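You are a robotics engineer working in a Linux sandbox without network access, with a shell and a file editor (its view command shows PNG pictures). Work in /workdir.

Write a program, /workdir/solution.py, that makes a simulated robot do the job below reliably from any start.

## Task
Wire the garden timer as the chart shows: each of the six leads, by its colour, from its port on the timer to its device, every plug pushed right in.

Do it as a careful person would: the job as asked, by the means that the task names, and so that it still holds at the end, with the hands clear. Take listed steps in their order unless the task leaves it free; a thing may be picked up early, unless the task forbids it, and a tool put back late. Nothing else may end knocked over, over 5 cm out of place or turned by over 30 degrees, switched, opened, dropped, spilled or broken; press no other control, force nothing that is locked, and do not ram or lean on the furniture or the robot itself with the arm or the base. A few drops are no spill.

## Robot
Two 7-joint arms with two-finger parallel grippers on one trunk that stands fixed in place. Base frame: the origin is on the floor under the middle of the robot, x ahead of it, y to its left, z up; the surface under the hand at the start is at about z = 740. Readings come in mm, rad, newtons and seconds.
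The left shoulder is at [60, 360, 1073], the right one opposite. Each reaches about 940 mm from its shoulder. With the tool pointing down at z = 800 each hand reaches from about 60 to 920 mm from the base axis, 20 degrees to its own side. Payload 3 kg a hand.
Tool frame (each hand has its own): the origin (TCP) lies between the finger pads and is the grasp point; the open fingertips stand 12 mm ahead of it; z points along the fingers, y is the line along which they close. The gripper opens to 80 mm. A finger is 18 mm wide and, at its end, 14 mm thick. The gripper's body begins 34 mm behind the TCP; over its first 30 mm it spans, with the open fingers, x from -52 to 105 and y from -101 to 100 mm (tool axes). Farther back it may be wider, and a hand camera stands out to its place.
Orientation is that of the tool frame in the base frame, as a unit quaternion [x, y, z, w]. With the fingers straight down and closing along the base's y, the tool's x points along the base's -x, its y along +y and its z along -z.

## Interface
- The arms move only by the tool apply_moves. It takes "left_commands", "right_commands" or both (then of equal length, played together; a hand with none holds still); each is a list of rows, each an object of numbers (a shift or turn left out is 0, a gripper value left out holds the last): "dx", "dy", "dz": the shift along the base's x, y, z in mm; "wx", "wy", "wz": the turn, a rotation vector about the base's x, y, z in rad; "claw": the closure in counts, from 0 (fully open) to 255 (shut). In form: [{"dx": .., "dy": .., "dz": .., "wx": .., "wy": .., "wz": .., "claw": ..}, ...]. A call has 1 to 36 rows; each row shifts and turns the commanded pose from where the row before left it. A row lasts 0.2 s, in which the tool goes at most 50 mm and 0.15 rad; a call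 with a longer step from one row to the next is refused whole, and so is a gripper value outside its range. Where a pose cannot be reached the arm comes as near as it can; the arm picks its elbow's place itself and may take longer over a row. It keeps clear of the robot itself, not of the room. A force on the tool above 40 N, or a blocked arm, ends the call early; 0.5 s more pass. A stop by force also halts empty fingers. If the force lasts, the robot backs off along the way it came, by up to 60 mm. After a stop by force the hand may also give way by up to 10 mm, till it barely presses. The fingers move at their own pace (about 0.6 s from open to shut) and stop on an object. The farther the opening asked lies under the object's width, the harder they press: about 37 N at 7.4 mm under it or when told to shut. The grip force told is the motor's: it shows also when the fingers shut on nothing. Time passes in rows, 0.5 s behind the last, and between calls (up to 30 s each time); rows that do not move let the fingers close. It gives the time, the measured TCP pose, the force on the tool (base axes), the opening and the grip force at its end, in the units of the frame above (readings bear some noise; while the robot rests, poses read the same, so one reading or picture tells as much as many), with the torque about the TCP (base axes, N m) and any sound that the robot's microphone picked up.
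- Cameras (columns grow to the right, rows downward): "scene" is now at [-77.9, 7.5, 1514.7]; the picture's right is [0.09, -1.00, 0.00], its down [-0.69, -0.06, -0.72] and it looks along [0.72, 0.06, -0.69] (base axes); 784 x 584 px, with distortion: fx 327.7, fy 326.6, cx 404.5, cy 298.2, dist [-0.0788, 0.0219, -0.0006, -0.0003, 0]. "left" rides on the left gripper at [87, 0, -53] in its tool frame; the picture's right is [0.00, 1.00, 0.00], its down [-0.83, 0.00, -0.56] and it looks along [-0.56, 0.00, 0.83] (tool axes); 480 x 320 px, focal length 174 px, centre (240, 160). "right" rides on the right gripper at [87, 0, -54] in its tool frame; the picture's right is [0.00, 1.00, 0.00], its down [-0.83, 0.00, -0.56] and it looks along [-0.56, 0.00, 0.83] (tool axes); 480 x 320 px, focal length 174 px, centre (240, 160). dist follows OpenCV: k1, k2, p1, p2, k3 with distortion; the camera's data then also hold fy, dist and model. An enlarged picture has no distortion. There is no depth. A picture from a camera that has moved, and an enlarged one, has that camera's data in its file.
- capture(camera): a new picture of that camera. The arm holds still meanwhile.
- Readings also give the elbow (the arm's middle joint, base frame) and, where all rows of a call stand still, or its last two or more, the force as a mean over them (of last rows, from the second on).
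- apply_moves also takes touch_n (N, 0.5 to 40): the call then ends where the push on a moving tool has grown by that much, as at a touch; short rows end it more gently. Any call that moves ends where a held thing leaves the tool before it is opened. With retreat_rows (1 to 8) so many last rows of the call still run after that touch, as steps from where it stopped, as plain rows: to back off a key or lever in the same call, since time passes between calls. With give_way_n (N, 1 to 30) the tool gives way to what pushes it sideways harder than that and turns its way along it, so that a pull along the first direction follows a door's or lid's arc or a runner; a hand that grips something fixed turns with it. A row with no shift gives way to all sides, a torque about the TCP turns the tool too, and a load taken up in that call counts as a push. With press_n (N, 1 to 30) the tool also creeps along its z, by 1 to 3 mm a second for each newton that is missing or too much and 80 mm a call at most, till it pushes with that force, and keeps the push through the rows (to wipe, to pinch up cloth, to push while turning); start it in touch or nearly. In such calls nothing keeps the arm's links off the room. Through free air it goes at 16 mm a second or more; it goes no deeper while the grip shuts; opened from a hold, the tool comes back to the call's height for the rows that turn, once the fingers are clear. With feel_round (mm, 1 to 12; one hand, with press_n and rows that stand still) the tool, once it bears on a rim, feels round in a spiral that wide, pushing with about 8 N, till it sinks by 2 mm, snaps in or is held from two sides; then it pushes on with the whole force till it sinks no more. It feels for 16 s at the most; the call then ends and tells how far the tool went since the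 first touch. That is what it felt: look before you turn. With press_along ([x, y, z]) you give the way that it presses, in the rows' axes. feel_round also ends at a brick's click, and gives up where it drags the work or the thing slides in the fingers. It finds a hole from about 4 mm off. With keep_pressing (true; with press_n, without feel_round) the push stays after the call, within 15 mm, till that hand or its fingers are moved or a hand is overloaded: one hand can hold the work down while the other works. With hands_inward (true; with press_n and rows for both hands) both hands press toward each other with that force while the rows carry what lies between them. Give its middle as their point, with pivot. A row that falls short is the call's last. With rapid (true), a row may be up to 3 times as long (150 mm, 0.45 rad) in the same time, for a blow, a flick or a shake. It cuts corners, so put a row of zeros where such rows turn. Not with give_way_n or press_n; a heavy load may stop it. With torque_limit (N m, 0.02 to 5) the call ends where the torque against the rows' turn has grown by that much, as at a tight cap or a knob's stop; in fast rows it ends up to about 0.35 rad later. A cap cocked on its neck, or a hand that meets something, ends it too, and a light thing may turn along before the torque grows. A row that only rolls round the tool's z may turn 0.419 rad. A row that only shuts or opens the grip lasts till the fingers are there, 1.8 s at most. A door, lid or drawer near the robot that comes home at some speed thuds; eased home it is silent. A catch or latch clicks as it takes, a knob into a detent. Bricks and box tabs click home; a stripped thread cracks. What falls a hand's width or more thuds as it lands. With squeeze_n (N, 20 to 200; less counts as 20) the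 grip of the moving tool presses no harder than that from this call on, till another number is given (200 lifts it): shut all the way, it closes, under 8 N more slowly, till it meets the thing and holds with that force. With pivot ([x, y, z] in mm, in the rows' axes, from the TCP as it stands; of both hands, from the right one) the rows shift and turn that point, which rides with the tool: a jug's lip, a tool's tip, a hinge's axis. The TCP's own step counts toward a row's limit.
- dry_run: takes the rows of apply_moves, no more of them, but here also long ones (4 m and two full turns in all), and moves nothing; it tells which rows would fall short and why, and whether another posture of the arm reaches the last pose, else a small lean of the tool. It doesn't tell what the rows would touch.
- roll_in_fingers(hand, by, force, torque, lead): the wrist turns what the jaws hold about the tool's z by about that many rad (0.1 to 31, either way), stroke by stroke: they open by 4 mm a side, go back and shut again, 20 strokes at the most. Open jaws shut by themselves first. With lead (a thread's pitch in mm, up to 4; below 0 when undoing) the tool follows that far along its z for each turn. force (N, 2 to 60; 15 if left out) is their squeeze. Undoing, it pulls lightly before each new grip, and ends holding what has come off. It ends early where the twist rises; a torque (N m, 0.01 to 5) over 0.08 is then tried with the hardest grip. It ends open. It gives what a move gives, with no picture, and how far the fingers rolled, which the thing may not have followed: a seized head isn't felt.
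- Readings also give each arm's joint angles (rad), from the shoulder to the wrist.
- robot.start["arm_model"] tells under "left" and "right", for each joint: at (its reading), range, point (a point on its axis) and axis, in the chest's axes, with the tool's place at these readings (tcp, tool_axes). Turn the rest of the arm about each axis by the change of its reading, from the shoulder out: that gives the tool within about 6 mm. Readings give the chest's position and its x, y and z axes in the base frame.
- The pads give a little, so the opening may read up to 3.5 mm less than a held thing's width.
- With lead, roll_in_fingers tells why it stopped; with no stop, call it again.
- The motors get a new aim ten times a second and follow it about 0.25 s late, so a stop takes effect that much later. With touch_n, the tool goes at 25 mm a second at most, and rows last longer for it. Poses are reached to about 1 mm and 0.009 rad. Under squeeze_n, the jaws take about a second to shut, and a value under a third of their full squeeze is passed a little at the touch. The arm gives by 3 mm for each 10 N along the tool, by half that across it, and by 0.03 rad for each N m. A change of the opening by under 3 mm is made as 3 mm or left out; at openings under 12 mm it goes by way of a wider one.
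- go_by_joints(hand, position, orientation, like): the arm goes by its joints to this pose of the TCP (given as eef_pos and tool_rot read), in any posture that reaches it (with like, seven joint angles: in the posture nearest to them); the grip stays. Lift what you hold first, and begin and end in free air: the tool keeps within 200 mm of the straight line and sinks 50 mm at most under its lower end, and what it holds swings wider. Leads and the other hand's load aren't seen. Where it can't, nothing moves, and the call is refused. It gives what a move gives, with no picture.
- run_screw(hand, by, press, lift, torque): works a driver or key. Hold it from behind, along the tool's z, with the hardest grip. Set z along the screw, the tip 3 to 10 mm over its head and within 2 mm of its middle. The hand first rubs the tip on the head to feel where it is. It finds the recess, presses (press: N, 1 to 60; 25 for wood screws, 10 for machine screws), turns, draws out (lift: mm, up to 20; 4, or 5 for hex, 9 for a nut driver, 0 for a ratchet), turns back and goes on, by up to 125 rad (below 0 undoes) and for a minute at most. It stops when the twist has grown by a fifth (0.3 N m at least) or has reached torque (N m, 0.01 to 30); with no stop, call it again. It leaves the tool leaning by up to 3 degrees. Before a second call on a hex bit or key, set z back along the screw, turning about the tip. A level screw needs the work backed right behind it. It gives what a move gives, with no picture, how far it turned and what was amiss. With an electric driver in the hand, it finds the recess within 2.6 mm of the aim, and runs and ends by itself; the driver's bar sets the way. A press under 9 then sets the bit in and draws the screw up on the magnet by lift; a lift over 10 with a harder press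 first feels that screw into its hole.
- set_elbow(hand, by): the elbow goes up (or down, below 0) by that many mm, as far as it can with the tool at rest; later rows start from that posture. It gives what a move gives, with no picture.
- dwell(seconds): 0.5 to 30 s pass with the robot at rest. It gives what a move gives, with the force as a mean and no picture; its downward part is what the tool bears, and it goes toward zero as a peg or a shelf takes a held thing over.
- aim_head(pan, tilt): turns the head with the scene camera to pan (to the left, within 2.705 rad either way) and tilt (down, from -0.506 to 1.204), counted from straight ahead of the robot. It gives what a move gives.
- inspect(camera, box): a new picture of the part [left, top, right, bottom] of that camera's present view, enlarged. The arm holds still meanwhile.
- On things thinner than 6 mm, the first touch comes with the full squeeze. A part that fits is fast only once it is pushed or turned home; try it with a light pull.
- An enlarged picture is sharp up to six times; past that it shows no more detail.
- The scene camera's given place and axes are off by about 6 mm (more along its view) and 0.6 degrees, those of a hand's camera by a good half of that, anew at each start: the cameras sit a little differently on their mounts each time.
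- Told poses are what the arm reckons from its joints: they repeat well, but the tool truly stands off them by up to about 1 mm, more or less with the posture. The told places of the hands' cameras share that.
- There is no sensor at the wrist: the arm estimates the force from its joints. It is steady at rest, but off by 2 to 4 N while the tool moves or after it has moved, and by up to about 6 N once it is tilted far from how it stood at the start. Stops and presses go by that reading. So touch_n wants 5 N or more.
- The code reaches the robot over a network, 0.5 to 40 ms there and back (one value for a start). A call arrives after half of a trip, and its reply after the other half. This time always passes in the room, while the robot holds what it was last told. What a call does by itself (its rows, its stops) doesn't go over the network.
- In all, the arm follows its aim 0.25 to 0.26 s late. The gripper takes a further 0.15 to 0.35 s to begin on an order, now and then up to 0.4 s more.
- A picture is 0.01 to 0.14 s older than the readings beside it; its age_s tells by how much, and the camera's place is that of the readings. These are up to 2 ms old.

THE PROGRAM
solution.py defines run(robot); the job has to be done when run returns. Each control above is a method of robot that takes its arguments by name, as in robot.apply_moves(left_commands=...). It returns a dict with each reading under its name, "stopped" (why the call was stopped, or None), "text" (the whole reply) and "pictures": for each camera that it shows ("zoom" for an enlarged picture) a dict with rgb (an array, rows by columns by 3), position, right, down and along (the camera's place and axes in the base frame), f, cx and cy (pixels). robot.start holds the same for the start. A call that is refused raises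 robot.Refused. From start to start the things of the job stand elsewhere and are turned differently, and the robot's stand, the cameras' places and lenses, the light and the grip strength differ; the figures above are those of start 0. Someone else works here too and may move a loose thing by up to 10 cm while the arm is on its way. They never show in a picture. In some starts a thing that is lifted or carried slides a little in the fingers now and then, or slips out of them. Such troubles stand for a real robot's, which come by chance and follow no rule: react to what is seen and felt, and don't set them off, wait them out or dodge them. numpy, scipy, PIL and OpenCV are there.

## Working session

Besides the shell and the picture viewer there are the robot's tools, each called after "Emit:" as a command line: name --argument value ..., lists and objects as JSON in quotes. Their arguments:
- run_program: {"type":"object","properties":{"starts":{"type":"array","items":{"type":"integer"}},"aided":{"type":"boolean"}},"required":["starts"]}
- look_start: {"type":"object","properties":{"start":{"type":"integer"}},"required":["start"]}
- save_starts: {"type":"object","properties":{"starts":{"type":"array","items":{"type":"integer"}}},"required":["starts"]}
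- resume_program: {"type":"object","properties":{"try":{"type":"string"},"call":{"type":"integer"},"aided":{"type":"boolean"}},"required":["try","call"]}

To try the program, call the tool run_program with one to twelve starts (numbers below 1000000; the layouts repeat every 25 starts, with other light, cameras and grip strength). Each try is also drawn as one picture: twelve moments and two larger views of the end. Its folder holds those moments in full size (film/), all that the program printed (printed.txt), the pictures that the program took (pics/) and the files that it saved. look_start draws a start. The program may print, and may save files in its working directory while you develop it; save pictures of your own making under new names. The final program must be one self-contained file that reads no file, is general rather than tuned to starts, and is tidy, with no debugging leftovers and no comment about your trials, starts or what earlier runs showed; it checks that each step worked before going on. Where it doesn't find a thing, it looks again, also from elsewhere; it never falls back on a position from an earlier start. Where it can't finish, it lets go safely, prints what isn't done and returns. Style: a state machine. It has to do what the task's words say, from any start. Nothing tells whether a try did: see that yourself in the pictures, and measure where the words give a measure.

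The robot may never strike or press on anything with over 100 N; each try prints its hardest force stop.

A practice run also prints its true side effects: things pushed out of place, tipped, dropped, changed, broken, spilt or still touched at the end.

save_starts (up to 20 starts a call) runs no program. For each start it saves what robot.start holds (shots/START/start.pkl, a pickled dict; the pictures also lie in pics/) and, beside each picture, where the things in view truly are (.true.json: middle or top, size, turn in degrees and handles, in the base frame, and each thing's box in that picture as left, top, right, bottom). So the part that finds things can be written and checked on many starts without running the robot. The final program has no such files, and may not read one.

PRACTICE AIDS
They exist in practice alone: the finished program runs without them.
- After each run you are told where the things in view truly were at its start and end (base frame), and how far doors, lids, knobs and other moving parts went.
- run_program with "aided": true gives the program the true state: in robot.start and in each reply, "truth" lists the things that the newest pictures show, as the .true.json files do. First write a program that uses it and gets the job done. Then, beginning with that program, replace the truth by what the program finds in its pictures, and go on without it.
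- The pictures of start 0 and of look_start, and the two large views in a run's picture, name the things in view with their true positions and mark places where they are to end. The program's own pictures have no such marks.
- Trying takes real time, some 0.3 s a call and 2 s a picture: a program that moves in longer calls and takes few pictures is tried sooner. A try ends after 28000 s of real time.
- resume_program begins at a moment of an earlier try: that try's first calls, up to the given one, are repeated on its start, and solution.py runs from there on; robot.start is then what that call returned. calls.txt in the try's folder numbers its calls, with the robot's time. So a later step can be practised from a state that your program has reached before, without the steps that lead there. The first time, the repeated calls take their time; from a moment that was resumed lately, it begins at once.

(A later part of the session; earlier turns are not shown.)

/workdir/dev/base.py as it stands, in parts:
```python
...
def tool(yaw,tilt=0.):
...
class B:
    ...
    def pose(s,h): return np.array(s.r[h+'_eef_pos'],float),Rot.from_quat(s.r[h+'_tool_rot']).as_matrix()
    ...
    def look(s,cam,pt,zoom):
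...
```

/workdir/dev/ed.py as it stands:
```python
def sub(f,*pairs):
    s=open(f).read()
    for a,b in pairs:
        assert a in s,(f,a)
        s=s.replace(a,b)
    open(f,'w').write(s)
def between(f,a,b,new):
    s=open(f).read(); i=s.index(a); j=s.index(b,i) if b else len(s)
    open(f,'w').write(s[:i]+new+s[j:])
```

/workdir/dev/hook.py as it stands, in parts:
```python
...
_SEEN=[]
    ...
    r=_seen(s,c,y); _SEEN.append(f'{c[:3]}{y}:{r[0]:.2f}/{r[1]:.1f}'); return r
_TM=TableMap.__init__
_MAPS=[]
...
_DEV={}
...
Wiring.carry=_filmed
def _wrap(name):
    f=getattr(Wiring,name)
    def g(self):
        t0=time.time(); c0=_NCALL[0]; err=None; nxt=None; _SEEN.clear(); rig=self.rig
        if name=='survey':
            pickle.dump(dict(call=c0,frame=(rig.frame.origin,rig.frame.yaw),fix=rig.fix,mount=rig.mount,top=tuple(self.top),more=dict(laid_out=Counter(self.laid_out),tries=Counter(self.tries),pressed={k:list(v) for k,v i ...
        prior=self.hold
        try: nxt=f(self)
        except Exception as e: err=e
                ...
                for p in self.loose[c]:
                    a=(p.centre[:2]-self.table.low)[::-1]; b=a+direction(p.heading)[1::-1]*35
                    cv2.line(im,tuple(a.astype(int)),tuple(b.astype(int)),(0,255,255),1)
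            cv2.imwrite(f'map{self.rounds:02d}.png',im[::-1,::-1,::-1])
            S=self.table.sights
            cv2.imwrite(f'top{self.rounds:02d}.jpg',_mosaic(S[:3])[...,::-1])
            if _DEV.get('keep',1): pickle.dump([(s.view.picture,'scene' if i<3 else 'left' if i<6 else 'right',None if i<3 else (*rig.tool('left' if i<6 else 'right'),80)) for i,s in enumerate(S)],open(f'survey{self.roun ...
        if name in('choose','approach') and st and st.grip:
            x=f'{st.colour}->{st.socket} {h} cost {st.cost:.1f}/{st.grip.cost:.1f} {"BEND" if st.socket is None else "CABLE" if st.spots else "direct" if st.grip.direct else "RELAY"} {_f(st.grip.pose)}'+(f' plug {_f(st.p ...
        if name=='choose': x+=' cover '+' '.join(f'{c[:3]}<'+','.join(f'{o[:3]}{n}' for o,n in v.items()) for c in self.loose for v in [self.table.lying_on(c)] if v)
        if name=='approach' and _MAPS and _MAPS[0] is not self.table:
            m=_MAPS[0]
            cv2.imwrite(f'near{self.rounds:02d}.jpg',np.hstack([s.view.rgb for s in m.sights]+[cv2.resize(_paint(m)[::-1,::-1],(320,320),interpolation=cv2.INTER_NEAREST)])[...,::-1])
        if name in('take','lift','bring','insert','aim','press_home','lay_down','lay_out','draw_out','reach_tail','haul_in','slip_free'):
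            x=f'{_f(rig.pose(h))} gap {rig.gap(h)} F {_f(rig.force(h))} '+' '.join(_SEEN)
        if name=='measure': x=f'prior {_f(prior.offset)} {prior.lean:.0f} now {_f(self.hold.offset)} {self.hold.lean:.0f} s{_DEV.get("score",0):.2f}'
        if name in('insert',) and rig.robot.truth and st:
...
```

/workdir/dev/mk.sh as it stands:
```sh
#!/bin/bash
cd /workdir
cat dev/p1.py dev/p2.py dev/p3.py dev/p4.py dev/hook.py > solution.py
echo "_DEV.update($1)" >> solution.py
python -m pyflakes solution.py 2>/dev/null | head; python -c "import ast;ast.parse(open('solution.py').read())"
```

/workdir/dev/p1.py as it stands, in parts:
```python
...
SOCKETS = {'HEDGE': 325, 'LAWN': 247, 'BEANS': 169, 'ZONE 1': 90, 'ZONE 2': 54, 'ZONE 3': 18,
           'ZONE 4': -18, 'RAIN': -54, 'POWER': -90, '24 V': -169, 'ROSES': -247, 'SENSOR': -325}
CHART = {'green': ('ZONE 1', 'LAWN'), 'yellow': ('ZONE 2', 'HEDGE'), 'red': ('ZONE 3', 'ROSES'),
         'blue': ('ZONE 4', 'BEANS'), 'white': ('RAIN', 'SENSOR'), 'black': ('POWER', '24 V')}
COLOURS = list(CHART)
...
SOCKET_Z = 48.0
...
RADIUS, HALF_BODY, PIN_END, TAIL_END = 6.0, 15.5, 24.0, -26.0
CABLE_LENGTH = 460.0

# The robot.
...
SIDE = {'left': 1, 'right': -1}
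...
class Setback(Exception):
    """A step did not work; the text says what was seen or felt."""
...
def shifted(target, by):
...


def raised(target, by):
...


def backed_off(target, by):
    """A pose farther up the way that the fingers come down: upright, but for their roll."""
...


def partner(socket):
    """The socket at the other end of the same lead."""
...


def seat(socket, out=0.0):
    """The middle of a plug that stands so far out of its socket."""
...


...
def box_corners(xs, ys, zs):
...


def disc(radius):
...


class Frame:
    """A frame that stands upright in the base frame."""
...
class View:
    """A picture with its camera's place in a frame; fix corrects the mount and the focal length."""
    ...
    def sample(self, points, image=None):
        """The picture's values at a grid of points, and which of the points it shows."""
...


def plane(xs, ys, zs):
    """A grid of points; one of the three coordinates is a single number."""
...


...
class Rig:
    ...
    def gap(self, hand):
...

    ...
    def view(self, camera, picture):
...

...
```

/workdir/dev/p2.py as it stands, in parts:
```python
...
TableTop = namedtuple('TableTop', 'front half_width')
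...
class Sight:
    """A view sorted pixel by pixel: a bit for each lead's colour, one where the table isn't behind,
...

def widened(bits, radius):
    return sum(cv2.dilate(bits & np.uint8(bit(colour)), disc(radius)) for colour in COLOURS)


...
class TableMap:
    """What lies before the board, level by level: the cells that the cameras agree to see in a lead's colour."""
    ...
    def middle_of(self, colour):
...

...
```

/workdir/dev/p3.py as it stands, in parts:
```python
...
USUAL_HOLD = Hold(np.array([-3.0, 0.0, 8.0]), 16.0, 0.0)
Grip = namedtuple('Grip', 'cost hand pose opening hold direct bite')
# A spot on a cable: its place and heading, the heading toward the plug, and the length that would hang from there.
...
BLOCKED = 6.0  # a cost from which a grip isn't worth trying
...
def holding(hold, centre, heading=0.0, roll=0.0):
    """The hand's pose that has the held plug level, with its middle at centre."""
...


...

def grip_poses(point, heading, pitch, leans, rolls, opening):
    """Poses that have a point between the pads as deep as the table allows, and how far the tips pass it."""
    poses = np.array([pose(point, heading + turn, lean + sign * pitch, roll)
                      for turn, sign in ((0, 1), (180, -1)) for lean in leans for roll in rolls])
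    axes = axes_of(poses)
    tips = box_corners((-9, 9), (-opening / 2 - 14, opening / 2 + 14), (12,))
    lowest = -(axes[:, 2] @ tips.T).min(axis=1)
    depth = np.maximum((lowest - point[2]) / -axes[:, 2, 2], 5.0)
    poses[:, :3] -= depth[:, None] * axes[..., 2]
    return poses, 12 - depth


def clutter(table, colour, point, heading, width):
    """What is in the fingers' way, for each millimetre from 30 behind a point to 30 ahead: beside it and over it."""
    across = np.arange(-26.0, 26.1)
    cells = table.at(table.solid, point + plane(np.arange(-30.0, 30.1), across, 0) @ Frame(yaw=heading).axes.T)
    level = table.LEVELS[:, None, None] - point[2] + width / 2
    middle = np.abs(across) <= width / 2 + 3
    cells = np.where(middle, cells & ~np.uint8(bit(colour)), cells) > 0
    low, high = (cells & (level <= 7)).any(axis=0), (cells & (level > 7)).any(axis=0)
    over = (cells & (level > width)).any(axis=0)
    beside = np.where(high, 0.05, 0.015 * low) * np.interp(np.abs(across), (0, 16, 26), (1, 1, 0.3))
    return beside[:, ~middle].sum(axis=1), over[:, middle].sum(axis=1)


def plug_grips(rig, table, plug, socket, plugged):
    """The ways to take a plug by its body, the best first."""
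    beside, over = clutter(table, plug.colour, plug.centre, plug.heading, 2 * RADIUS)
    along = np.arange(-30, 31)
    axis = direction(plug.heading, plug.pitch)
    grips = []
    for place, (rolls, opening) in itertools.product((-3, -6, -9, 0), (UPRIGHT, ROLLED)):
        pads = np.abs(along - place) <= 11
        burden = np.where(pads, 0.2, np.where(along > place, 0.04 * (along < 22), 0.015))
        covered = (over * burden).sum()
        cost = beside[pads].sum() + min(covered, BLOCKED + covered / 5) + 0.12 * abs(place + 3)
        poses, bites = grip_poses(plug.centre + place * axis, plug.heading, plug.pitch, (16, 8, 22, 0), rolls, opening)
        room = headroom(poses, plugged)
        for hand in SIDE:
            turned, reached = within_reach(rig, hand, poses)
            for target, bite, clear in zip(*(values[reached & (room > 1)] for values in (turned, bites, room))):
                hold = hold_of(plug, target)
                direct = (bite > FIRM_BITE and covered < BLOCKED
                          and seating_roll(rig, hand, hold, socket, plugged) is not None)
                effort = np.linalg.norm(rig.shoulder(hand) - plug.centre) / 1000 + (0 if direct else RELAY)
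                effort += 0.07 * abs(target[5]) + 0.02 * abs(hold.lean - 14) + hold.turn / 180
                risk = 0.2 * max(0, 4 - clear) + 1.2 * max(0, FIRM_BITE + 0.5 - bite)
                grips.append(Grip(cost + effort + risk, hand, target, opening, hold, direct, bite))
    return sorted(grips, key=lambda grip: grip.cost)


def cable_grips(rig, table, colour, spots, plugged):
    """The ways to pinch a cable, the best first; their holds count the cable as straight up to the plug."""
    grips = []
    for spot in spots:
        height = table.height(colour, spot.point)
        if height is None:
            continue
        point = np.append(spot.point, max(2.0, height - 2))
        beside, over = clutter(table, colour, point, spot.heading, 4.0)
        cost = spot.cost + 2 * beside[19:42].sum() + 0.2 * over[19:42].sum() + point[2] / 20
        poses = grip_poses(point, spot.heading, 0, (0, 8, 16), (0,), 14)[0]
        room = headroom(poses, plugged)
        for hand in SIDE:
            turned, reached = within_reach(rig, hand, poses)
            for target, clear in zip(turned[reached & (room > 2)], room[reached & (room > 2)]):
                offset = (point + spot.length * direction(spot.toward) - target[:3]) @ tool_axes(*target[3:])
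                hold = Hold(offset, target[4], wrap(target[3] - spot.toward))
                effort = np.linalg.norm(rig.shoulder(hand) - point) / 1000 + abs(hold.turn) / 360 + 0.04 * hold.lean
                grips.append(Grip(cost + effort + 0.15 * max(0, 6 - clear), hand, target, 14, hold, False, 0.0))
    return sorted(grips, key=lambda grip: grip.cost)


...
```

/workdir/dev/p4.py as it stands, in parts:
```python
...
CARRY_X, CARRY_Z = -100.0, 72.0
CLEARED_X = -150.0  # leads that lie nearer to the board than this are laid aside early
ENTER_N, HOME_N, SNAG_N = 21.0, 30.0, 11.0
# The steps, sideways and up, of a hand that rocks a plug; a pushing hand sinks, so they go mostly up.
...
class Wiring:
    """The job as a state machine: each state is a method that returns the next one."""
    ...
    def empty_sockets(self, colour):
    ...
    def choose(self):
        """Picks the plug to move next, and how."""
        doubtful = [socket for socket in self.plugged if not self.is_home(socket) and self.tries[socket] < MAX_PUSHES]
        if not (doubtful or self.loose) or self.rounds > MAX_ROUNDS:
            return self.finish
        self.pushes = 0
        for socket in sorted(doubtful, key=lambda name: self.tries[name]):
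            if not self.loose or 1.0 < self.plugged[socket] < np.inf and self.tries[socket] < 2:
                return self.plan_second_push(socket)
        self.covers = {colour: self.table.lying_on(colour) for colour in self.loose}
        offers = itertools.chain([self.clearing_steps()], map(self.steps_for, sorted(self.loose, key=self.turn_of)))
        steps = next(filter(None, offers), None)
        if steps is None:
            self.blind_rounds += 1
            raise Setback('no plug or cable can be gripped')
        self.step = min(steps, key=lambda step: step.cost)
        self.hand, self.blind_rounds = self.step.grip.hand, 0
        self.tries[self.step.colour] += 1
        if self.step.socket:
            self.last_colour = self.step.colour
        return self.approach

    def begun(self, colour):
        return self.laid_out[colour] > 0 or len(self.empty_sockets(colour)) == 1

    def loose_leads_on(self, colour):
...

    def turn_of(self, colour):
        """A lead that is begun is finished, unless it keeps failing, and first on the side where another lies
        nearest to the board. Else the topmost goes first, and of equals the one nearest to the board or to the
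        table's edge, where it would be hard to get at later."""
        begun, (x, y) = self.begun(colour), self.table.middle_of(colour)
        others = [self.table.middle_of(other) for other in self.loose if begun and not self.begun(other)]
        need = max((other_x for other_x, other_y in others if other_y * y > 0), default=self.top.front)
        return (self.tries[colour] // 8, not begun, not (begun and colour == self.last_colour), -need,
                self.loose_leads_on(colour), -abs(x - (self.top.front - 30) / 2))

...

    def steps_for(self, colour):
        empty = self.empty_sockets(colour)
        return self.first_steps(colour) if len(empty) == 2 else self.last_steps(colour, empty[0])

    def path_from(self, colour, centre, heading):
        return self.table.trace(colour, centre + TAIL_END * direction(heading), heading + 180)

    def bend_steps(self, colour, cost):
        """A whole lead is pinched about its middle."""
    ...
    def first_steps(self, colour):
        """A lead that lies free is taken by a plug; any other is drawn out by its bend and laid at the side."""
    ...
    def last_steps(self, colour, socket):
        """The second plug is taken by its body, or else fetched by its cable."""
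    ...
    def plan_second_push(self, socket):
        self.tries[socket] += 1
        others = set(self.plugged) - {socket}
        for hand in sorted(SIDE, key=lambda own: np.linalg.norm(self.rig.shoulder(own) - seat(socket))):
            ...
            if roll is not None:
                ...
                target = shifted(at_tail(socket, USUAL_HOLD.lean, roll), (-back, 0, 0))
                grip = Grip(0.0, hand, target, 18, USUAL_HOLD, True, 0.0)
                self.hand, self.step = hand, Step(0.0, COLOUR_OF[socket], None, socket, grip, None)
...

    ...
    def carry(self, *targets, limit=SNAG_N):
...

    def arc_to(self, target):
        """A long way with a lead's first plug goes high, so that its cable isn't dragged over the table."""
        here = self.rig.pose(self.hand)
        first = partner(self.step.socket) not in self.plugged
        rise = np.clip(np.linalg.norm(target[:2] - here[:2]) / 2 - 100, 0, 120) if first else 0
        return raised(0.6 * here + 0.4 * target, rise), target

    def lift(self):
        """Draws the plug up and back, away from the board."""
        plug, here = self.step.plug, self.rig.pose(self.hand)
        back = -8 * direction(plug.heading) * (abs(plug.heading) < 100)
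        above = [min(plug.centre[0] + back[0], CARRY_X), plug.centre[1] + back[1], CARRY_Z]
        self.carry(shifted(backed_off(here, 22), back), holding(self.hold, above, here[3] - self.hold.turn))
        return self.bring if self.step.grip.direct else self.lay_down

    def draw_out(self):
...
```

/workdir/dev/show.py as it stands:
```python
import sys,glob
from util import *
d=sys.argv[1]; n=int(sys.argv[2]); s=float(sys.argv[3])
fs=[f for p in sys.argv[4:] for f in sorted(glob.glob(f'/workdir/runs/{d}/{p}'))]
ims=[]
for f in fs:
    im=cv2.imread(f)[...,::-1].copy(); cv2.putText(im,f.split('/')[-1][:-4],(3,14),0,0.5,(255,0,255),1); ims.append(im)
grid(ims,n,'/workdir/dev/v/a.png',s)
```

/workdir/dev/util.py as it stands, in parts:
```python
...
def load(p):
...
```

View /workdir/dev/v/a.png

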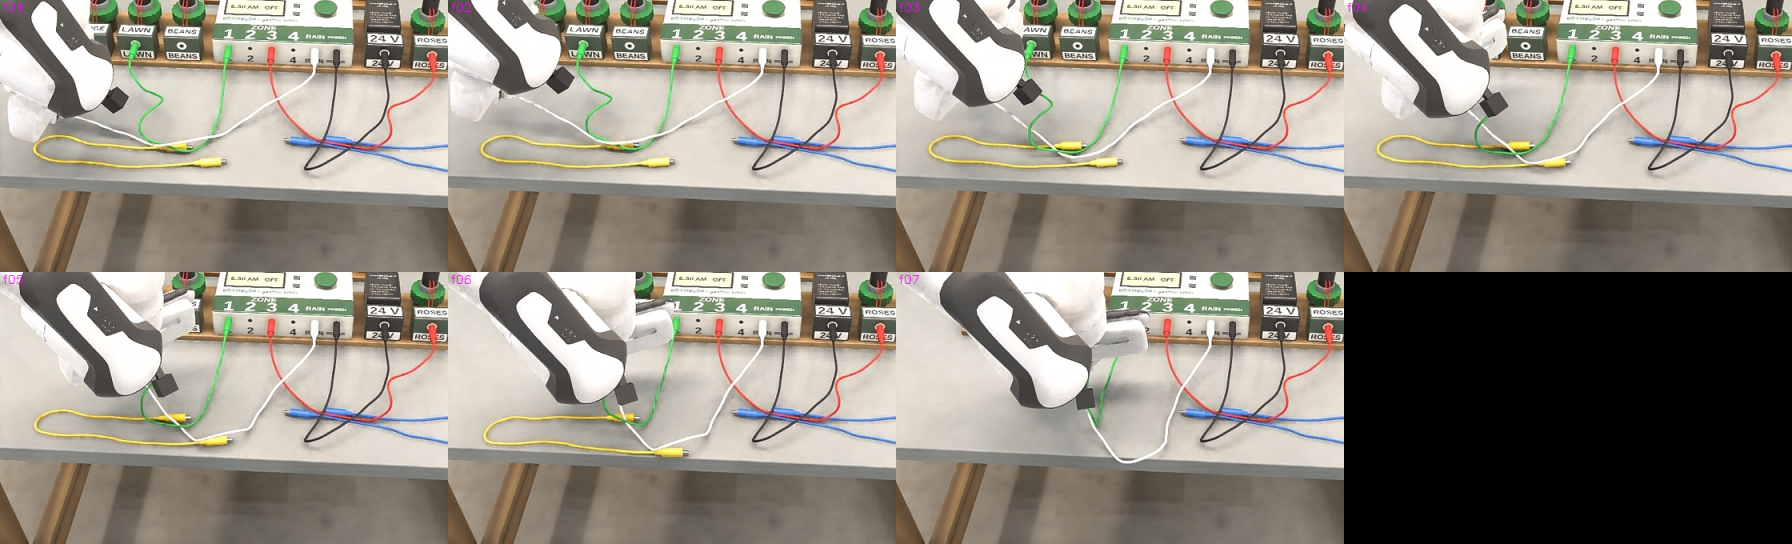

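```bash
cd /workdir/dev && python - <<'E'
from ed import *
sub('hook.py',("def _wrap(name):","""def _handpic(self,tag):
    tcp,ax=self.rig.tool(self.hand)
    v=self.rig.look(self.hand,tcp+box_corners((-20,40),(-35,35),(0,30))@ax.T)
    cv2.imwrite(f'hand{self.rounds:02d}_{tag}.jpg',v.rgb[...,::-1])
    pickle.dump((v.picture,self.hand,(tcp,ax,self.rig.gap(self.hand))),open(f'hand{self.rounds:02d}_{tag}.pkl','wb'))
_lift=Wiring.lift
def _lift2(self):
    if not _DEV.get('handpics'): return _lift(self)
    _handpic(self,0); c=Wiring.carry
    def one(self,*ts,**k):
        for i,t in enumerate(ts): c(self,t,**k); _handpic(self,i+1)
    Wiring.carry=one
    try: r=_lift(self)
    finally: Wiring.carry=c
    return None if _DEV['handpics']==2 else r
Wiring.lift=_lift2
def _wrap(name):"""))
E
./mk.sh "stop=14,resume=('033_start80',13),handpics=2"
python - <<'E'
import re,glob,numpy as np
v=[]
for d in sorted(glob.glob('/workdir/runs/03[023]*')):
    tg=None; own=[]
    for l in open(d+'/log.txt'):
        m=re.match(r'#\d+ t\d+ \d+s (\w+) (.*)',l)
        if not m or '!!!' in l: continue
        if m.group(1)=='approach': tg=eval(re.search(r'\[.*?\]',l).group(0)); kind='plug' if ' plug ' in l and 'CABLE' not in l else 'cable'
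        if m.group(1)=='take' and kind=='plug' and tg[5]==0 and tg[2]<14.5: own.append(eval(re.search(r'\[.*?\]',l).group(0))[2]-tg[2])
    v+=own
print(np.histogram(v,np.arange(-3,5.1,.5)))
E
```

```text
(array([  0,   0,   0,   0,  10,   4,  41, 153, 149,  69,  17,   6,  14,
         9,   7,   2]), array([-3. , -2.5, -2. , -1.5, -1. , -0.5,  0. ,  0.5,  1. ,  1.5,  2. ,
        2.5,  3. ,  3.5,  4. ,  4.5,  5. ]))
```

Emit:
resume_program --try "033_start80" --call 467

```text
start 80: the program ran to its end; ended at 826 s after 29 calls; force stops 0; side effects: st green lead b is still touched; st blue lead is still touched; picture: runs/036_start80/film.png
truly, at the start (base frame, mm): green lead middle [662.0, -256.0, 742.0]; green plug middle [652.0, -90.0, 746.0], turned 162.0 degrees; green plug middle [681.0, -152.0, 746.0], turned -2.0 degrees; yellow lead middle [581.0, 206.0, 742.0]; yellow plug middle [568.0, 38.0, 746.0], turned 172.0 degrees; yellow plug middle [601.0, 103.0, 746.0], turned 175.0 degrees; red lead middle [661.0, 183.0, 747.0]; red plug middle [728.0, 34.0, 746.0], turned -151.0 degrees; red plug middle [724.0, 107.0, 746.0], turned 32.0 degrees; blue lead middle [605.0, -330.0, 742.0]; blue plug middle [569.0, -163.0, 746.0], turned 17.0 degrees; blue plug middle [606.0, -233.0, 746.0], turned 16.0 degrees; white lead middle [682.0, 292.0, 742.0]; white plug middle [647.0, 128.0, 746.0], turned 173.0 degrees; white plug middle [688.0, 189.0, 746.0], turned 172.0 degrees; black lead middle [700.0, -168.0, 742.0]
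truly, at the end (base frame, mm): green lead middle [633.0, -88.0, 780.0]; green plug middle [762.0, 89.0, 787.0], turned 91.0 degrees; green plug middle [629.0, -321.0, 810.0], turned -161.0 degrees; yellow lead middle [586.0, 204.0, 742.0]; yellow plug middle [568.0, 38.0, 746.0], turned 177.0 degrees; yellow plug middle [596.0, 101.0, 746.0], turned -178.0 degrees; red lead middle [678.0, -115.0, 778.0]; red plug middle [762.0, 18.0, 787.0], turned -94.0 degrees; red plug middle [762.0, -247.0, 787.0], turned 91.0 degrees; blue lead middle [606.0, -324.0, 765.0]; blue plug middle [564.0, -163.0, 746.0], turned 10.0 degrees; blue plug middle [604.0, -233.0, 756.0], turned -23.0 degrees; white lead middle [549.0, 487.0, 752.0]; white plug middle [689.0, 463.0, 746.0], turned 121.0 degrees; white plug middle [658.0, 532.0, 746.0], turned 88.0 degrees; black lead middle [670.0, -74.0, 766.0]
Not done: yellow to HEDGE, green to LAWN, blue to BEANS, yellow to ZONE 2, blue to ZONE 4, white to RAIN, white to SENSOR
rounds 13 troubles 0 t 826.2
```

```bash
cd /workdir/dev && python show.py 036_start80 3 1 'hand*.jpg'
```

```text
(no output)
```

View /workdir/dev/v/a.png

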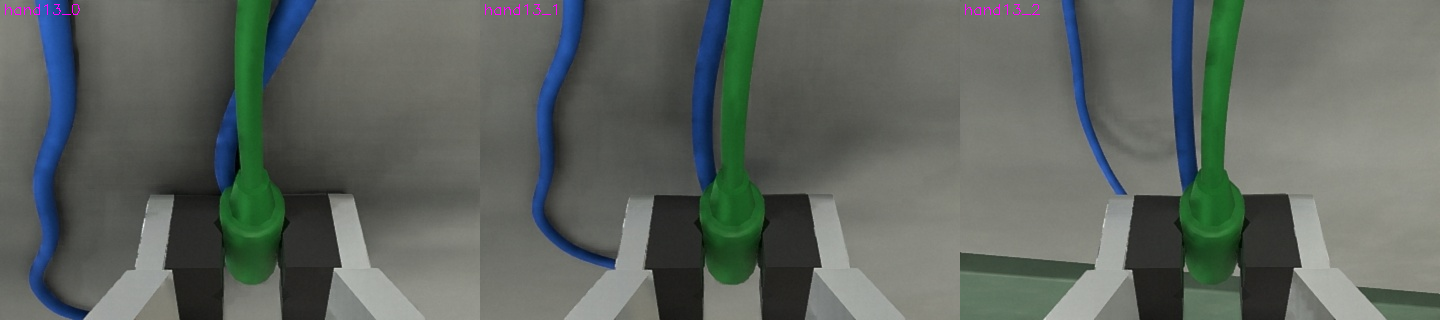

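```bash
cd /workdir/dev && python - <<'E'
from ed import *
sub('p1.py',("CABLE_LENGTH = 460.0\n","CABLE_LENGTH, CABLE_TOP = 460.0, 4.5\n"))
sub('p3.py',
("Grip = namedtuple('Grip', 'cost hand pose opening hold direct bite')",
 "# A grip is direct if the plug can go from it into its socket, and shallow if the fingertips stay over a cable.\n"
 "Grip = namedtuple('Grip', 'cost hand pose opening hold direct bite shallow', defaults=(False, 0.0, False))"),
("def grip_poses(point, heading, pitch, leans, rolls, opening):","def grip_poses(point, heading, pitch, leans, rolls, opening, shallow=False):"),
("""    lowest = -(axes[:, 2] @ tips.T).min(axis=1)
""","""    lowest = -(axes[:, 2] @ tips.T).min(axis=1)
    if shallow:
        lowest = np.maximum(lowest, CABLE_TOP - (axes[:, 2] @ box_corners((-9, 9), (-7, 7), (12,)).T).min(axis=1))
"""),
('''    """What is in the fingers' way, for each millimetre from 30 behind a point to 30 ahead: beside it and over it."""''',
 '''    """What is in the fingers' way, for each millimetre from 30 behind a point to 30 ahead:
    beside it, over it, and so close by on the table that the fingers would shut on it."""'''),
("return beside[:, ~middle].sum(axis=1), over[:, middle].sum(axis=1)","return beside[:, ~middle].sum(axis=1), over[:, middle].sum(axis=1), low[:, np.abs(across) <= 12].sum(axis=1)"),
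("beside, over = clutter(table, plug.colour","beside, over, close = clutter(table, plug.colour"),
("beside, over = clutter(table, colour","beside, over, _ = clutter(table, colour"),
("""        covered = (over * burden).sum()
        cost = beside[pads].sum() + min(covered, BLOCKED + covered / 5) + 0.12 * abs(place + 3)
        poses, bites = grip_poses(plug.centre + place * axis, plug.heading, plug.pitch, (16, 8, 22, 0), rolls, opening)
""","""        covered, shallow = (over * burden).sum(), close[pads].sum() > 12
        cost = beside[pads].sum() + min(covered, BLOCKED + covered / 5) + 0.5 * shallow + 0.12 * abs(place + 3)
        point = plug.centre + place * axis
        poses, bites = grip_poses(point, plug.heading, plug.pitch, (16, 8, 22, 0), rolls, opening, shallow)
"""),
("opening, hold, direct, bite))","opening, hold, direct, bite, shallow))"),
("hand, target, 14, hold, False, 0.0))","hand, target, 14, hold))"))
sub('p2.py',("""def widened(bits, radius):""",'''def leads_at_fingertips(sight, tcp, axes):
    """The leads that a hand's camera sees run in between the fingertips, as thick as they would look there."""
    grid = tcp + plane(np.arange(9, 25, 0.5), np.arange(-10, 10.1, 0.5), 11) @ axes.T
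    seen = set()
    for colour, mask in sight.masks.items():
        patch = sight.view.sample(grid, np.uint8(mask & ~sight.hand))[0]
        if cv2.morphologyEx(patch, cv2.MORPH_OPEN, disc(2)).sum() > 80:
            seen.add(colour)
    return seen


def widened(bits, radius):'''))
sub('p4.py',
("CLEARED_X = -150.0  # leads that lie nearer to the board than this are laid aside early",
 "EDGE_STRIP = 85.0  # the slack of a lead that is being wired can push another off the table from this far"),
("Grip(0.0, hand, target, 18, USUAL_HOLD, True, 0.0)","Grip(0.0, hand, target, 18, USUAL_HOLD)"),
('''        """Draws the plug up and back, away from the board."""''','''        """Draws the plug up and back, away from the board, and sees that no other lead comes with it."""'''),
("""        self.carry(shifted(backed_off(here, 22), back), holding(self.hold, above, here[3] - self.hold.turn))
        return self.bring if self.step.grip.direct else self.lay_down
""","""        caught = self.at_fingertips(set(COLOURS) - {plug.colour})
        for target in shifted(backed_off(here, 22), back), holding(self.hold, above, here[3] - self.hold.turn):
            self.carry(target)
            caught = caught and self.at_fingertips(caught)
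        if caught:
            raise Setback(f'the {min(caught)} lead comes up with the {plug.colour} plug')
        return self.bring if self.step.grip.direct else self.lay_down

    def at_fingertips(self, colours):
        tcp, axes = self.rig.tool(self.hand)
        sight = self.sight(self.hand, tcp + box_corners((-20, 40), (-35, 35), (0, 30)) @ axes.T)
        return colours & leads_at_fingertips(sight, tcp, axes)
"""))
between('p4.py','    def turn_of(self','    def steps_for(self','''    def urgency(self, colour):
        """Leads by the table's edge go first, then those nearest to the board, which wired ones would cover.
        A lead is as urgent as any that it lies on."""
        ranks = []
        for lead in self.loose:
            if lead == colour or self.covers[lead][colour] > 1 and not self.begun(lead):
                x = self.table.middle_of(lead)[0]
                front = min([x] + [plug.centre[0] for plug in self.loose[lead]])
                ranks.append(-front if front < self.top.front + EDGE_STRIP else x)
        return max(ranks)

    def turn_of(self, colour):
        """A lead that is begun is finished, unless it keeps failing. Of two such, one that stays on its side goes
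        first, else the one whose side is needed more. Of the others, the topmost goes first."""
        begun, y = self.begun(colour), self.table.middle_of(colour)[1]
        if not begun:
            return self.tries[colour] // 8, 1, self.loose_leads_on(colour), -self.urgency(colour)
        crosses = y * SOCKETS[CHART[colour][1]] < 0
        queue = [other for other in self.loose if not self.begun(other) and self.table.middle_of(other)[1] * y > 0]
        need = max(map(self.urgency, queue), default=-np.inf)
        return self.tries[colour] // 8, 0, colour != self.last_colour, crosses, -need

    def side_is_taken(self, hand, colour):
        return self.waiting.get(hand) in set(self.loose) - {colour}

    def clearing_steps(self):
        """Before a lead is wired, the most urgent one of each free side is laid at that end of the table."""
        if self.last_colour in self.loose and self.begun(self.last_colour):
            return []
        for colour in sorted(self.loose, key=self.urgency, reverse=True):
            taken = self.side_is_taken('left' if self.table.middle_of(colour)[1] > 0 else 'right', colour)
            if self.tries[colour] < 3 and not (taken or self.begun(colour) or self.loose_leads_on(colour)):
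                return [step for step in self.bend_steps(colour, 0.0) if step.cost < 4.5] or self.first_steps(colour)
        return []

''')
sub('hook.py',("_TM=TableMap.__init__","""_laf=leads_at_fingertips
def leads_at_fingertips(s,tcp,ax):
    r=_laf(s,tcp,ax); w=_DEV['w']; o=r-{w.step.colour}
    if o:
        _SEEN.append('TIPS:'+','.join(o)); cv2.imwrite(f'tips{w.rounds:02d}_{len(_SEEN)}.jpg',s.view.rgb[...,::-1])
    return r
_TM=TableMap.__init__"""),
('''"direct" if st.grip.direct else "RELAY"} {_f''','''"direct" if st.grip.direct else "RELAY"}{"-SHALLOW"*bool(st.grip.shallow)} {_f'''))
E
cat > t17.py <<'E'
from off import *
run=sys.argv[1]; s=pickle.load(open(f'/workdir/runs/033_start80/state13.pkl','rb')); fr=Frame(*s['frame']); top=TableTop(*s['top'][:2])
ims=[]
for f in sorted(glob.glob(f'/workdir/runs/{run}/hand*.pkl')):
    p,h,(tcp,ax,gap)=pickle.load(open(f,'rb')); S=Sight(View(p,fr,s['fix'][h]),top,(tcp,ax,gap))
    g=tcp + plane(np.arange(9, 25, 0.5), np.arange(-10, 10.1, 0.5), 11) @ ax.T
    print(f[-10:],leads_at_fingertips(S,tcp,ax),{c:int(cv2.morphologyEx(S.view.sample(g,np.uint8(m&~S.hand))[0],cv2.MORPH_OPEN,disc(2)).sum()) for c,m in S.masks.items()})
E
python t17.py 036_start80; python t9.py $(for s in 75 76 77 78 79 80 81 82 83 84 85 86; do echo 033_start$s:1; done) 033_start80:13
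```

```text
nd13_0.pkl {'green', 'blue'} {'red': 0, 'yellow': 0, 'green': 344, 'blue': 192, 'white': 0, 'black': 0}
nd13_1.pkl {'green', 'blue'} {'red': 0, 'yellow': 0, 'green': 330, 'blue': 185, 'white': 0, 'black': 0}
nd13_2.pkl {'green', 'blue'} {'red': 0, 'yellow': 0, 'green': 316, 'blue': 159, 'white': 0, 'black': 0}
033_start75 1 blu[-196, -274]u0b1.9 whi[-193, 102]u0b2.1 red[-65, 202]u0b2.0 yel[-125, 114]u0b1.9 gre[-129, -253]u1b1.8 bla[-71, -153]u1b4.4
  blue->None right 1.9/1.9 CABLE [-180.5, -425.4, 12.0, 170.9, 0.0, 0.0]
033_start76 1 gre[-156, -112]u0b5.0 blu[-191, -202]u1b3.5 yel[-159, 193]u2b4.3 red[-91, 172]u2b5.0 whi[-127, 162]u2b7.6 bla[-110, -201]u2b4.2
  green->ZONE 1 right 1.0/0.7 direct [-130.2, -57.8, 14.0, 94.6, 16.0, 0.0]
033_start77 1 yel[-187, 198]u0b1.9 bla[-55, -180]u0b2.9 red[-56, 246]u0b1.8 whi[-118, 240]u0b1.8 gre[-144, -188]u1b4.0 blu[-214, -210]u1b3.8
  yellow->None left 1.9/1.9 CABLE [-185.0, 348.9, 12.0, -177.4, 0.0, 0.0]
033_start78 1 yel[-202, 214]u0b2.5 blu[-193, -184]u0b2.7 red[-75, 214]u0b1.6 gre[-76, -256]u1b1.9 bla[-115, -115]u1b2.8 whi[-91, 229]u1b1.9
  yellow->None left 2.5/2.5 CABLE [-243.0, 359.8, 12.0, -71.7, 0.0, 0.0]
033_start79 1 blu[-220, -157]u0b1.7 yel[-182, 239]u0b2.0 gre[-107, -159]u0b5.6 red[-77, 171]u0b1.9 whi[-130, 242]u0b2.4 bla[-74, -149]u1b3.0
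  blue->None right 1.7/1.7 CABLE [-209.4, -310.9, 12.0, 169.2, 0.0, 0.0]
033_start80 1 yel[-205, 159]u0b2.0 blu[-179, -292]u0b2.0 bla[-79, -156]u0b2.7 red[-81, 139]u0b1.9 gre[-119, -209]u0b1.8 whi[-96, 253]u1b2.1
  yellow->None left 2.0/2.0 CABLE [-204.0, 312.0, 12.0, -149.5, 0.0, 0.0]
033_start81 1 yel[-216, 177]u0b2.2 blu[-196, -216]u0b1.9 red[-56, 230]u0b2.0 gre[-116, -150]u0b3.0 whi[-130, 183]u0b1.8 bla[-68, -230]u1b2.0
  yellow->None left 2.2/2.2 CABLE [-229.1, 326.1, 12.0, -81.5, 0.0, 0.0]
033_start82 1 blu[-202, -182]u0b1.8 yel[-184, 238]u0b1.7 whi[-122, 138]u0b2.4 bla[-77, -217]u0b2.2 gre[-132, -172]u0b1.7 red[-61, 200]u1b1.7
  blue->None right 1.8/1.8 CABLE [-217.4, -334.7, 12.0, 162.2, 0.0, 0.0]
033_start83 1 yel[-211, 117]u0b3.1 blu[-210, -237]u0b3.1 red[-67, 244]u0b1.9 bla[-72, -99]u0b2.5 whi[-125, 173]u0b2.1 gre[-130, -189]u0b1.7
  yellow->None left 3.1/3.1 CABLE [-251.3, 236.2, 12.0, -70.2, 0.0, 0.0]
033_start84 1 blu[-219, -171]u0b2.8 yel[-179, 273]u0b4.1 red[-57, 177]u0b1.8 bla[-85, -176]u0b1.8 gre[-141, -148]u0b1.7 whi[-124, 260]u1b4.9
  blue->None right 2.8/2.8 CABLE [-249.2, -351.0, 12.0, 35.2, 0.0, 0.0]
033_start85 1 yel[-213, 210]u0b1.7 blu[-195, -141]u0b1.9 bla[-46, -178]u0 red[-78, 154]u0b1.8 gre[-133, -204]u0b1.9 whi[-134, 116]u0b2.0
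  yellow->None left 1.7/1.7 CABLE [-198.4, 360.3, 12.0, -174.0, 0.0, 0.0]
033_start86 1 yel[-224, 144]u0b7.5 blu[-166, -255]u0b3.8 whi[-173, 141]u0b2.0 bla[-74, -190]u0b1.9 red[-103, 79]u0b1.9 gre[-136, -246]u1b3.5
  yellow->HEDGE left 5.3/0.8 direct [-222.6, 71.3, 14.0, -75.8, 16.0, 0.0]
033_start80 13 gre[-141, -54]u0b3.6 whi[-156, 472]u0b4.0 yel[-201, 162]u0b2.1 blu[-184, -285]u0b1.9
  green->LAWN right 4.4/4.4 RELAY [-145.3, -325.7, 16.5, -71.4, 0.0, 0.0]
```

```bash
cd /workdir/dev && for s in 75 76 77 78 82 86; do grep -m1 " choose " ../runs/033_start$s/log.txt | sed 's/.*cover/'$s' cover/'; done; python - <<'E'
from util import *
ims=[]
for s in (75,76,77,78,82,86):
    im=cv2.imread(f'/workdir/runs/033_start{s}/top01.jpg')[:,80:1040,::-1].copy(); cv2.putText(im,str(s),(3,14),0,0.5,(255,0,255),1); ims.append(im)
grid(ims,2,'/workdir/dev/v/a.png',1)
E
```

```text
75 cover gre<bla2 bla<gre3 
76 cover yel<red2,whi2 red<yel2,whi3 blu<gre2 whi<yel2,red3 bla<gre2,blu2 
77 cover gre<blu2 blu<gre2 
78 cover gre<bla2 red<whi1 whi<red2 bla<gre2 
82 cover yel<whi1 red<whi2 
86 cover gre<blu2 bla<yel1 
```

View /workdir/dev/v/a.png

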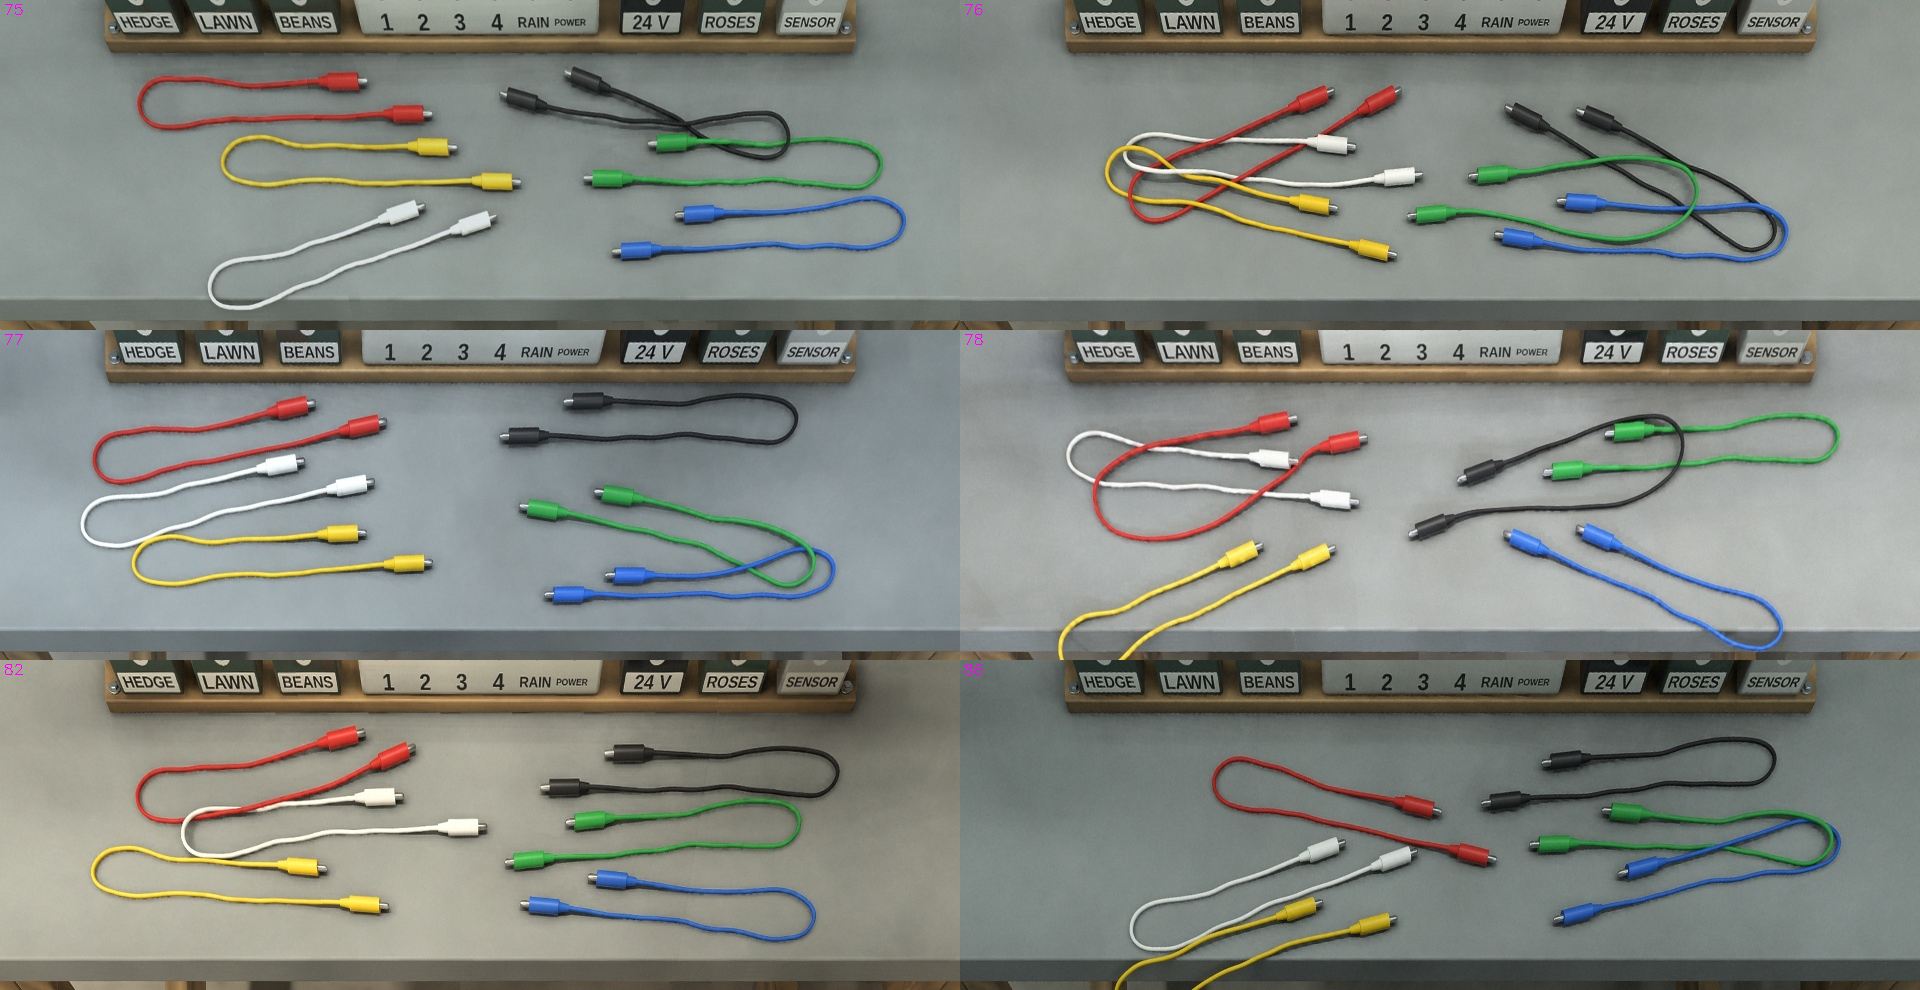

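```bash
cd /workdir/dev && python - <<'E'
from ed import *
sub('p4.py',
("""        offers = itertools.chain([self.clearing_steps()], map(self.steps_for, sorted(self.loose, key=self.turn_of)))
        steps = next(filter(None, offers), None)
""","""        steps = next(filter(None, self.offers()), None)
"""))
between('p4.py','    def begun(self','    def path_from(self','''    def offers(self):
        """Lists of steps, the preferred first. Before a lead is wired, the most urgent lead of each side
        is laid at that end of the table if there is room; one that can't be is wired from where it lies."""
        heads = {}
        if not (self.last_colour in self.loose and self.begun(self.last_colour)):
            for colour in sorted(self.loose, key=self.urgency, reverse=True):
                hand = self.side_of(colour)
                waits = self.begun(colour) or self.loose_leads_on(colour) or self.side_is_taken(hand, colour)
                if not waits and self.tries[colour] < 3:
                    heads.setdefault(hand, colour)
        for colour in heads.values():
            yield [step for step in self.bend_steps(colour, 0.0) if step.cost < BLOCKED]
        for colour in [*heads.values(), *sorted(self.loose, key=self.turn_of)]:
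            empty = self.empty_sockets(colour)
            yield self.first_steps(colour) if len(empty) == 2 else self.last_steps(colour, empty[0])

    def begun(self, colour):
        return self.laid_out[colour] > 0 or len(self.empty_sockets(colour)) == 1

    def side_of(self, colour):
        return 'left' if self.table.middle_of(colour)[1] > 0 else 'right'

    def side_is_taken(self, hand, colour):
        return self.waiting.get(hand) in set(self.loose) - {colour}

    def lies_on(self, upper, lower):
        return self.covers[lower][upper] > max(1, self.covers[upper][lower])

    def loose_leads_on(self, colour):
        return sum(self.lies_on(other, colour) for other in self.loose)

    def urgency(self, colour):
        """Leads by the table's edge rank above 0; of the others, wired leads would cover those by the board most.
        A lead is as urgent as any that it lies on."""
        ranks = []
        for lead in self.loose:
            if lead == colour or self.lies_on(colour, lead) and not self.begun(lead):
                x = self.table.middle_of(lead)[0]
                front = min([x] + [plug.centre[0] for plug in self.loose[lead]])
                ranks.append(-front if front < self.top.front + EDGE_STRIP else x)
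        return max(ranks)

    def turn_of(self, colour):
        """A lead that is begun is finished, unless it keeps failing. Of two such, one that stays on its side goes
        first, else the one whose side is needed more. Of the others, the topmost goes first."""
        hand = self.side_of(colour)
        if not self.begun(colour):
            return self.tries[colour] // 8, 1, self.loose_leads_on(colour), -self.urgency(colour)
        crosses = SIDE[hand] * SOCKETS[CHART[colour][1]] < 0
        queue = [other for other in self.loose if not self.begun(other) and self.side_of(other) == hand]
        need = max(map(self.urgency, queue), default=-np.inf)
        return self.tries[colour] // 8, 0, colour != self.last_colour, crosses, -need

''')
between('p4.py','    def arc_to(self','    def lift(self','''    def arc_to(self, target):
        """A long way with a lead's first plug goes high, so that its cable isn't dragged over the table.
        So does the way with its second plug while a lead lies by the edge, to keep the slack off that."""
        here, anchor = self.rig.pose(self.hand), partner(self.step.socket)
        if anchor not in self.plugged:
            rise = np.clip(np.linalg.norm(target[:2] - here[:2]) / 2 - 100, 0, 120)
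            return raised(0.6 * here + 0.4 * target, rise), target
        way = np.linspace(here, target, 6)[1:]
        if any(self.urgency(colour) > 0 for colour in self.loose if not self.begun(colour)):
            spans = np.linalg.norm(way[:, :2] - seat(anchor)[:2], axis=1)
            way[:, 2] = np.maximum(way[:, 2], SOCKET_Z + np.sqrt(np.clip(STRETCHED ** 2 - spans ** 2, 0, 220 ** 2)))
        return *way, target

''')
sub('p4.py',("ENTER_N, HOME_N","STRETCHED = 400.0  # with its plugs this far apart a lead has little slack, and no pull yet\nENTER_N, HOME_N"))
E
./mk.sh "stop=16,resume=('033_start85',14),film=60"
```

```text
(no output)
```

Emit:
resume_program --try "033_start85" --call 520

```text
start 85: the program ran to its end; ended at 944 s after 122 calls; force stops 0; side effects: none; picture: runs/037_start85/film.png
truly, at the start (base frame, mm): green lead middle [641.0, -215.0, 742.0]; green plug middle [641.0, -42.0, 746.0], turned 173.0 degrees; green plug middle [656.0, -121.0, 746.0], turned 177.0 degrees; yellow lead middle [574.0, 302.0, 742.0]; yellow plug middle [550.0, 136.0, 746.0], turned 177.0 degrees; yellow plug middle [587.0, 199.0, 746.0], turned -180.0 degrees; red lead middle [684.0, 240.0, 742.0]; red plug middle [713.0, 74.0, 746.0], turned -167.0 degrees; red plug middle [728.0, 146.0, 746.0], turned 23.0 degrees; blue lead middle [594.0, -138.0, 742.0]; blue plug middle [573.0, 28.0, 746.0], turned 44.0 degrees; blue plug middle [608.0, -36.0, 746.0], turned 128.0 degrees; white lead middle [630.0, 208.0, 742.0]; white plug middle [648.0, 41.0, 746.0], turned 148.0 degrees; white plug middle [668.0, 112.0, 746.0], turned -173.0 degrees; black lead middle [737.0, -175.0, 748.0]
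truly, at the end (base frame, mm): green lead middle [644.0, 232.0, 769.0]; green plug middle [762.0, 140.0, 787.0], turned 88.0 degrees; green plug middle [762.0, 297.0, 787.0], turned -89.0 degrees; yellow lead middle [572.0, 308.0, 742.0]; yellow plug middle [562.0, 144.0, 746.0], turned 10.0 degrees; yellow plug middle [592.0, 202.0, 746.0], turned 179.0 degrees; red lead middle [653.0, -64.0, 769.0]; red plug middle [762.0, 68.0, 787.0], turned 91.0 degrees; red plug middle [762.0, -197.0, 787.0], turned -92.0 degrees; blue lead middle [599.0, -148.0, 742.0]; blue plug middle [611.0, 13.0, 746.0], turned 160.0 degrees; blue plug middle [616.0, -41.0, 746.0], turned 175.0 degrees; white lead middle [583.0, 57.0, 760.0]; white plug middle [762.0, -4.0, 787.0], turned 91.0 degrees; white plug middle [634.0, 141.0, 750.0], turned -60.0 degrees; black lead middle [633.0, -57.0, 771.0]
Not done: yellow to HEDGE, blue to BEANS, yellow to ZONE 2, blue to ZONE 4, white to SENSOR
rounds 16 troubles 0 t 943.8
```

```bash
cd /workdir/dev && ./brief.sh 037_start85; cat > film.py <<'E'
from util import *
import glob,sys
fs=sorted(glob.glob(f'/workdir/runs/{sys.argv[1]}/f[0-9]*.jpg')); ims=[]
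for f in fs:
    im=cv2.imread(f)[60:440,int(sys.argv[2]):int(sys.argv[3]),::-1].copy(); cv2.putText(im,f[-7:-4],(3,14),0,0.5,(255,0,255),1); ims.append(im)
grid(ims,5,'/workdir/dev/v/a.png',0.62)
E
python film.py 037_start85 0 600
```

```text
== 037_start85

#520 R14 in 7 gre247:-2.5 gre90:-2.0 red18:-2.1 whi-54:-3.0 bla-90:-2.1 bla-169:-2.8 red-247:-2.8 white->SENSOR left 3.5/3.5 RELAY [-147,345,14,79,16,0] ~3.4R lay_down
#572 R15 in 7  white->SENSOR left 5.9/5.9 RELAY-SHALLOW [-135,138,16,25,0,0] ~4.9R lay_down
#627 R16 in 7 
```

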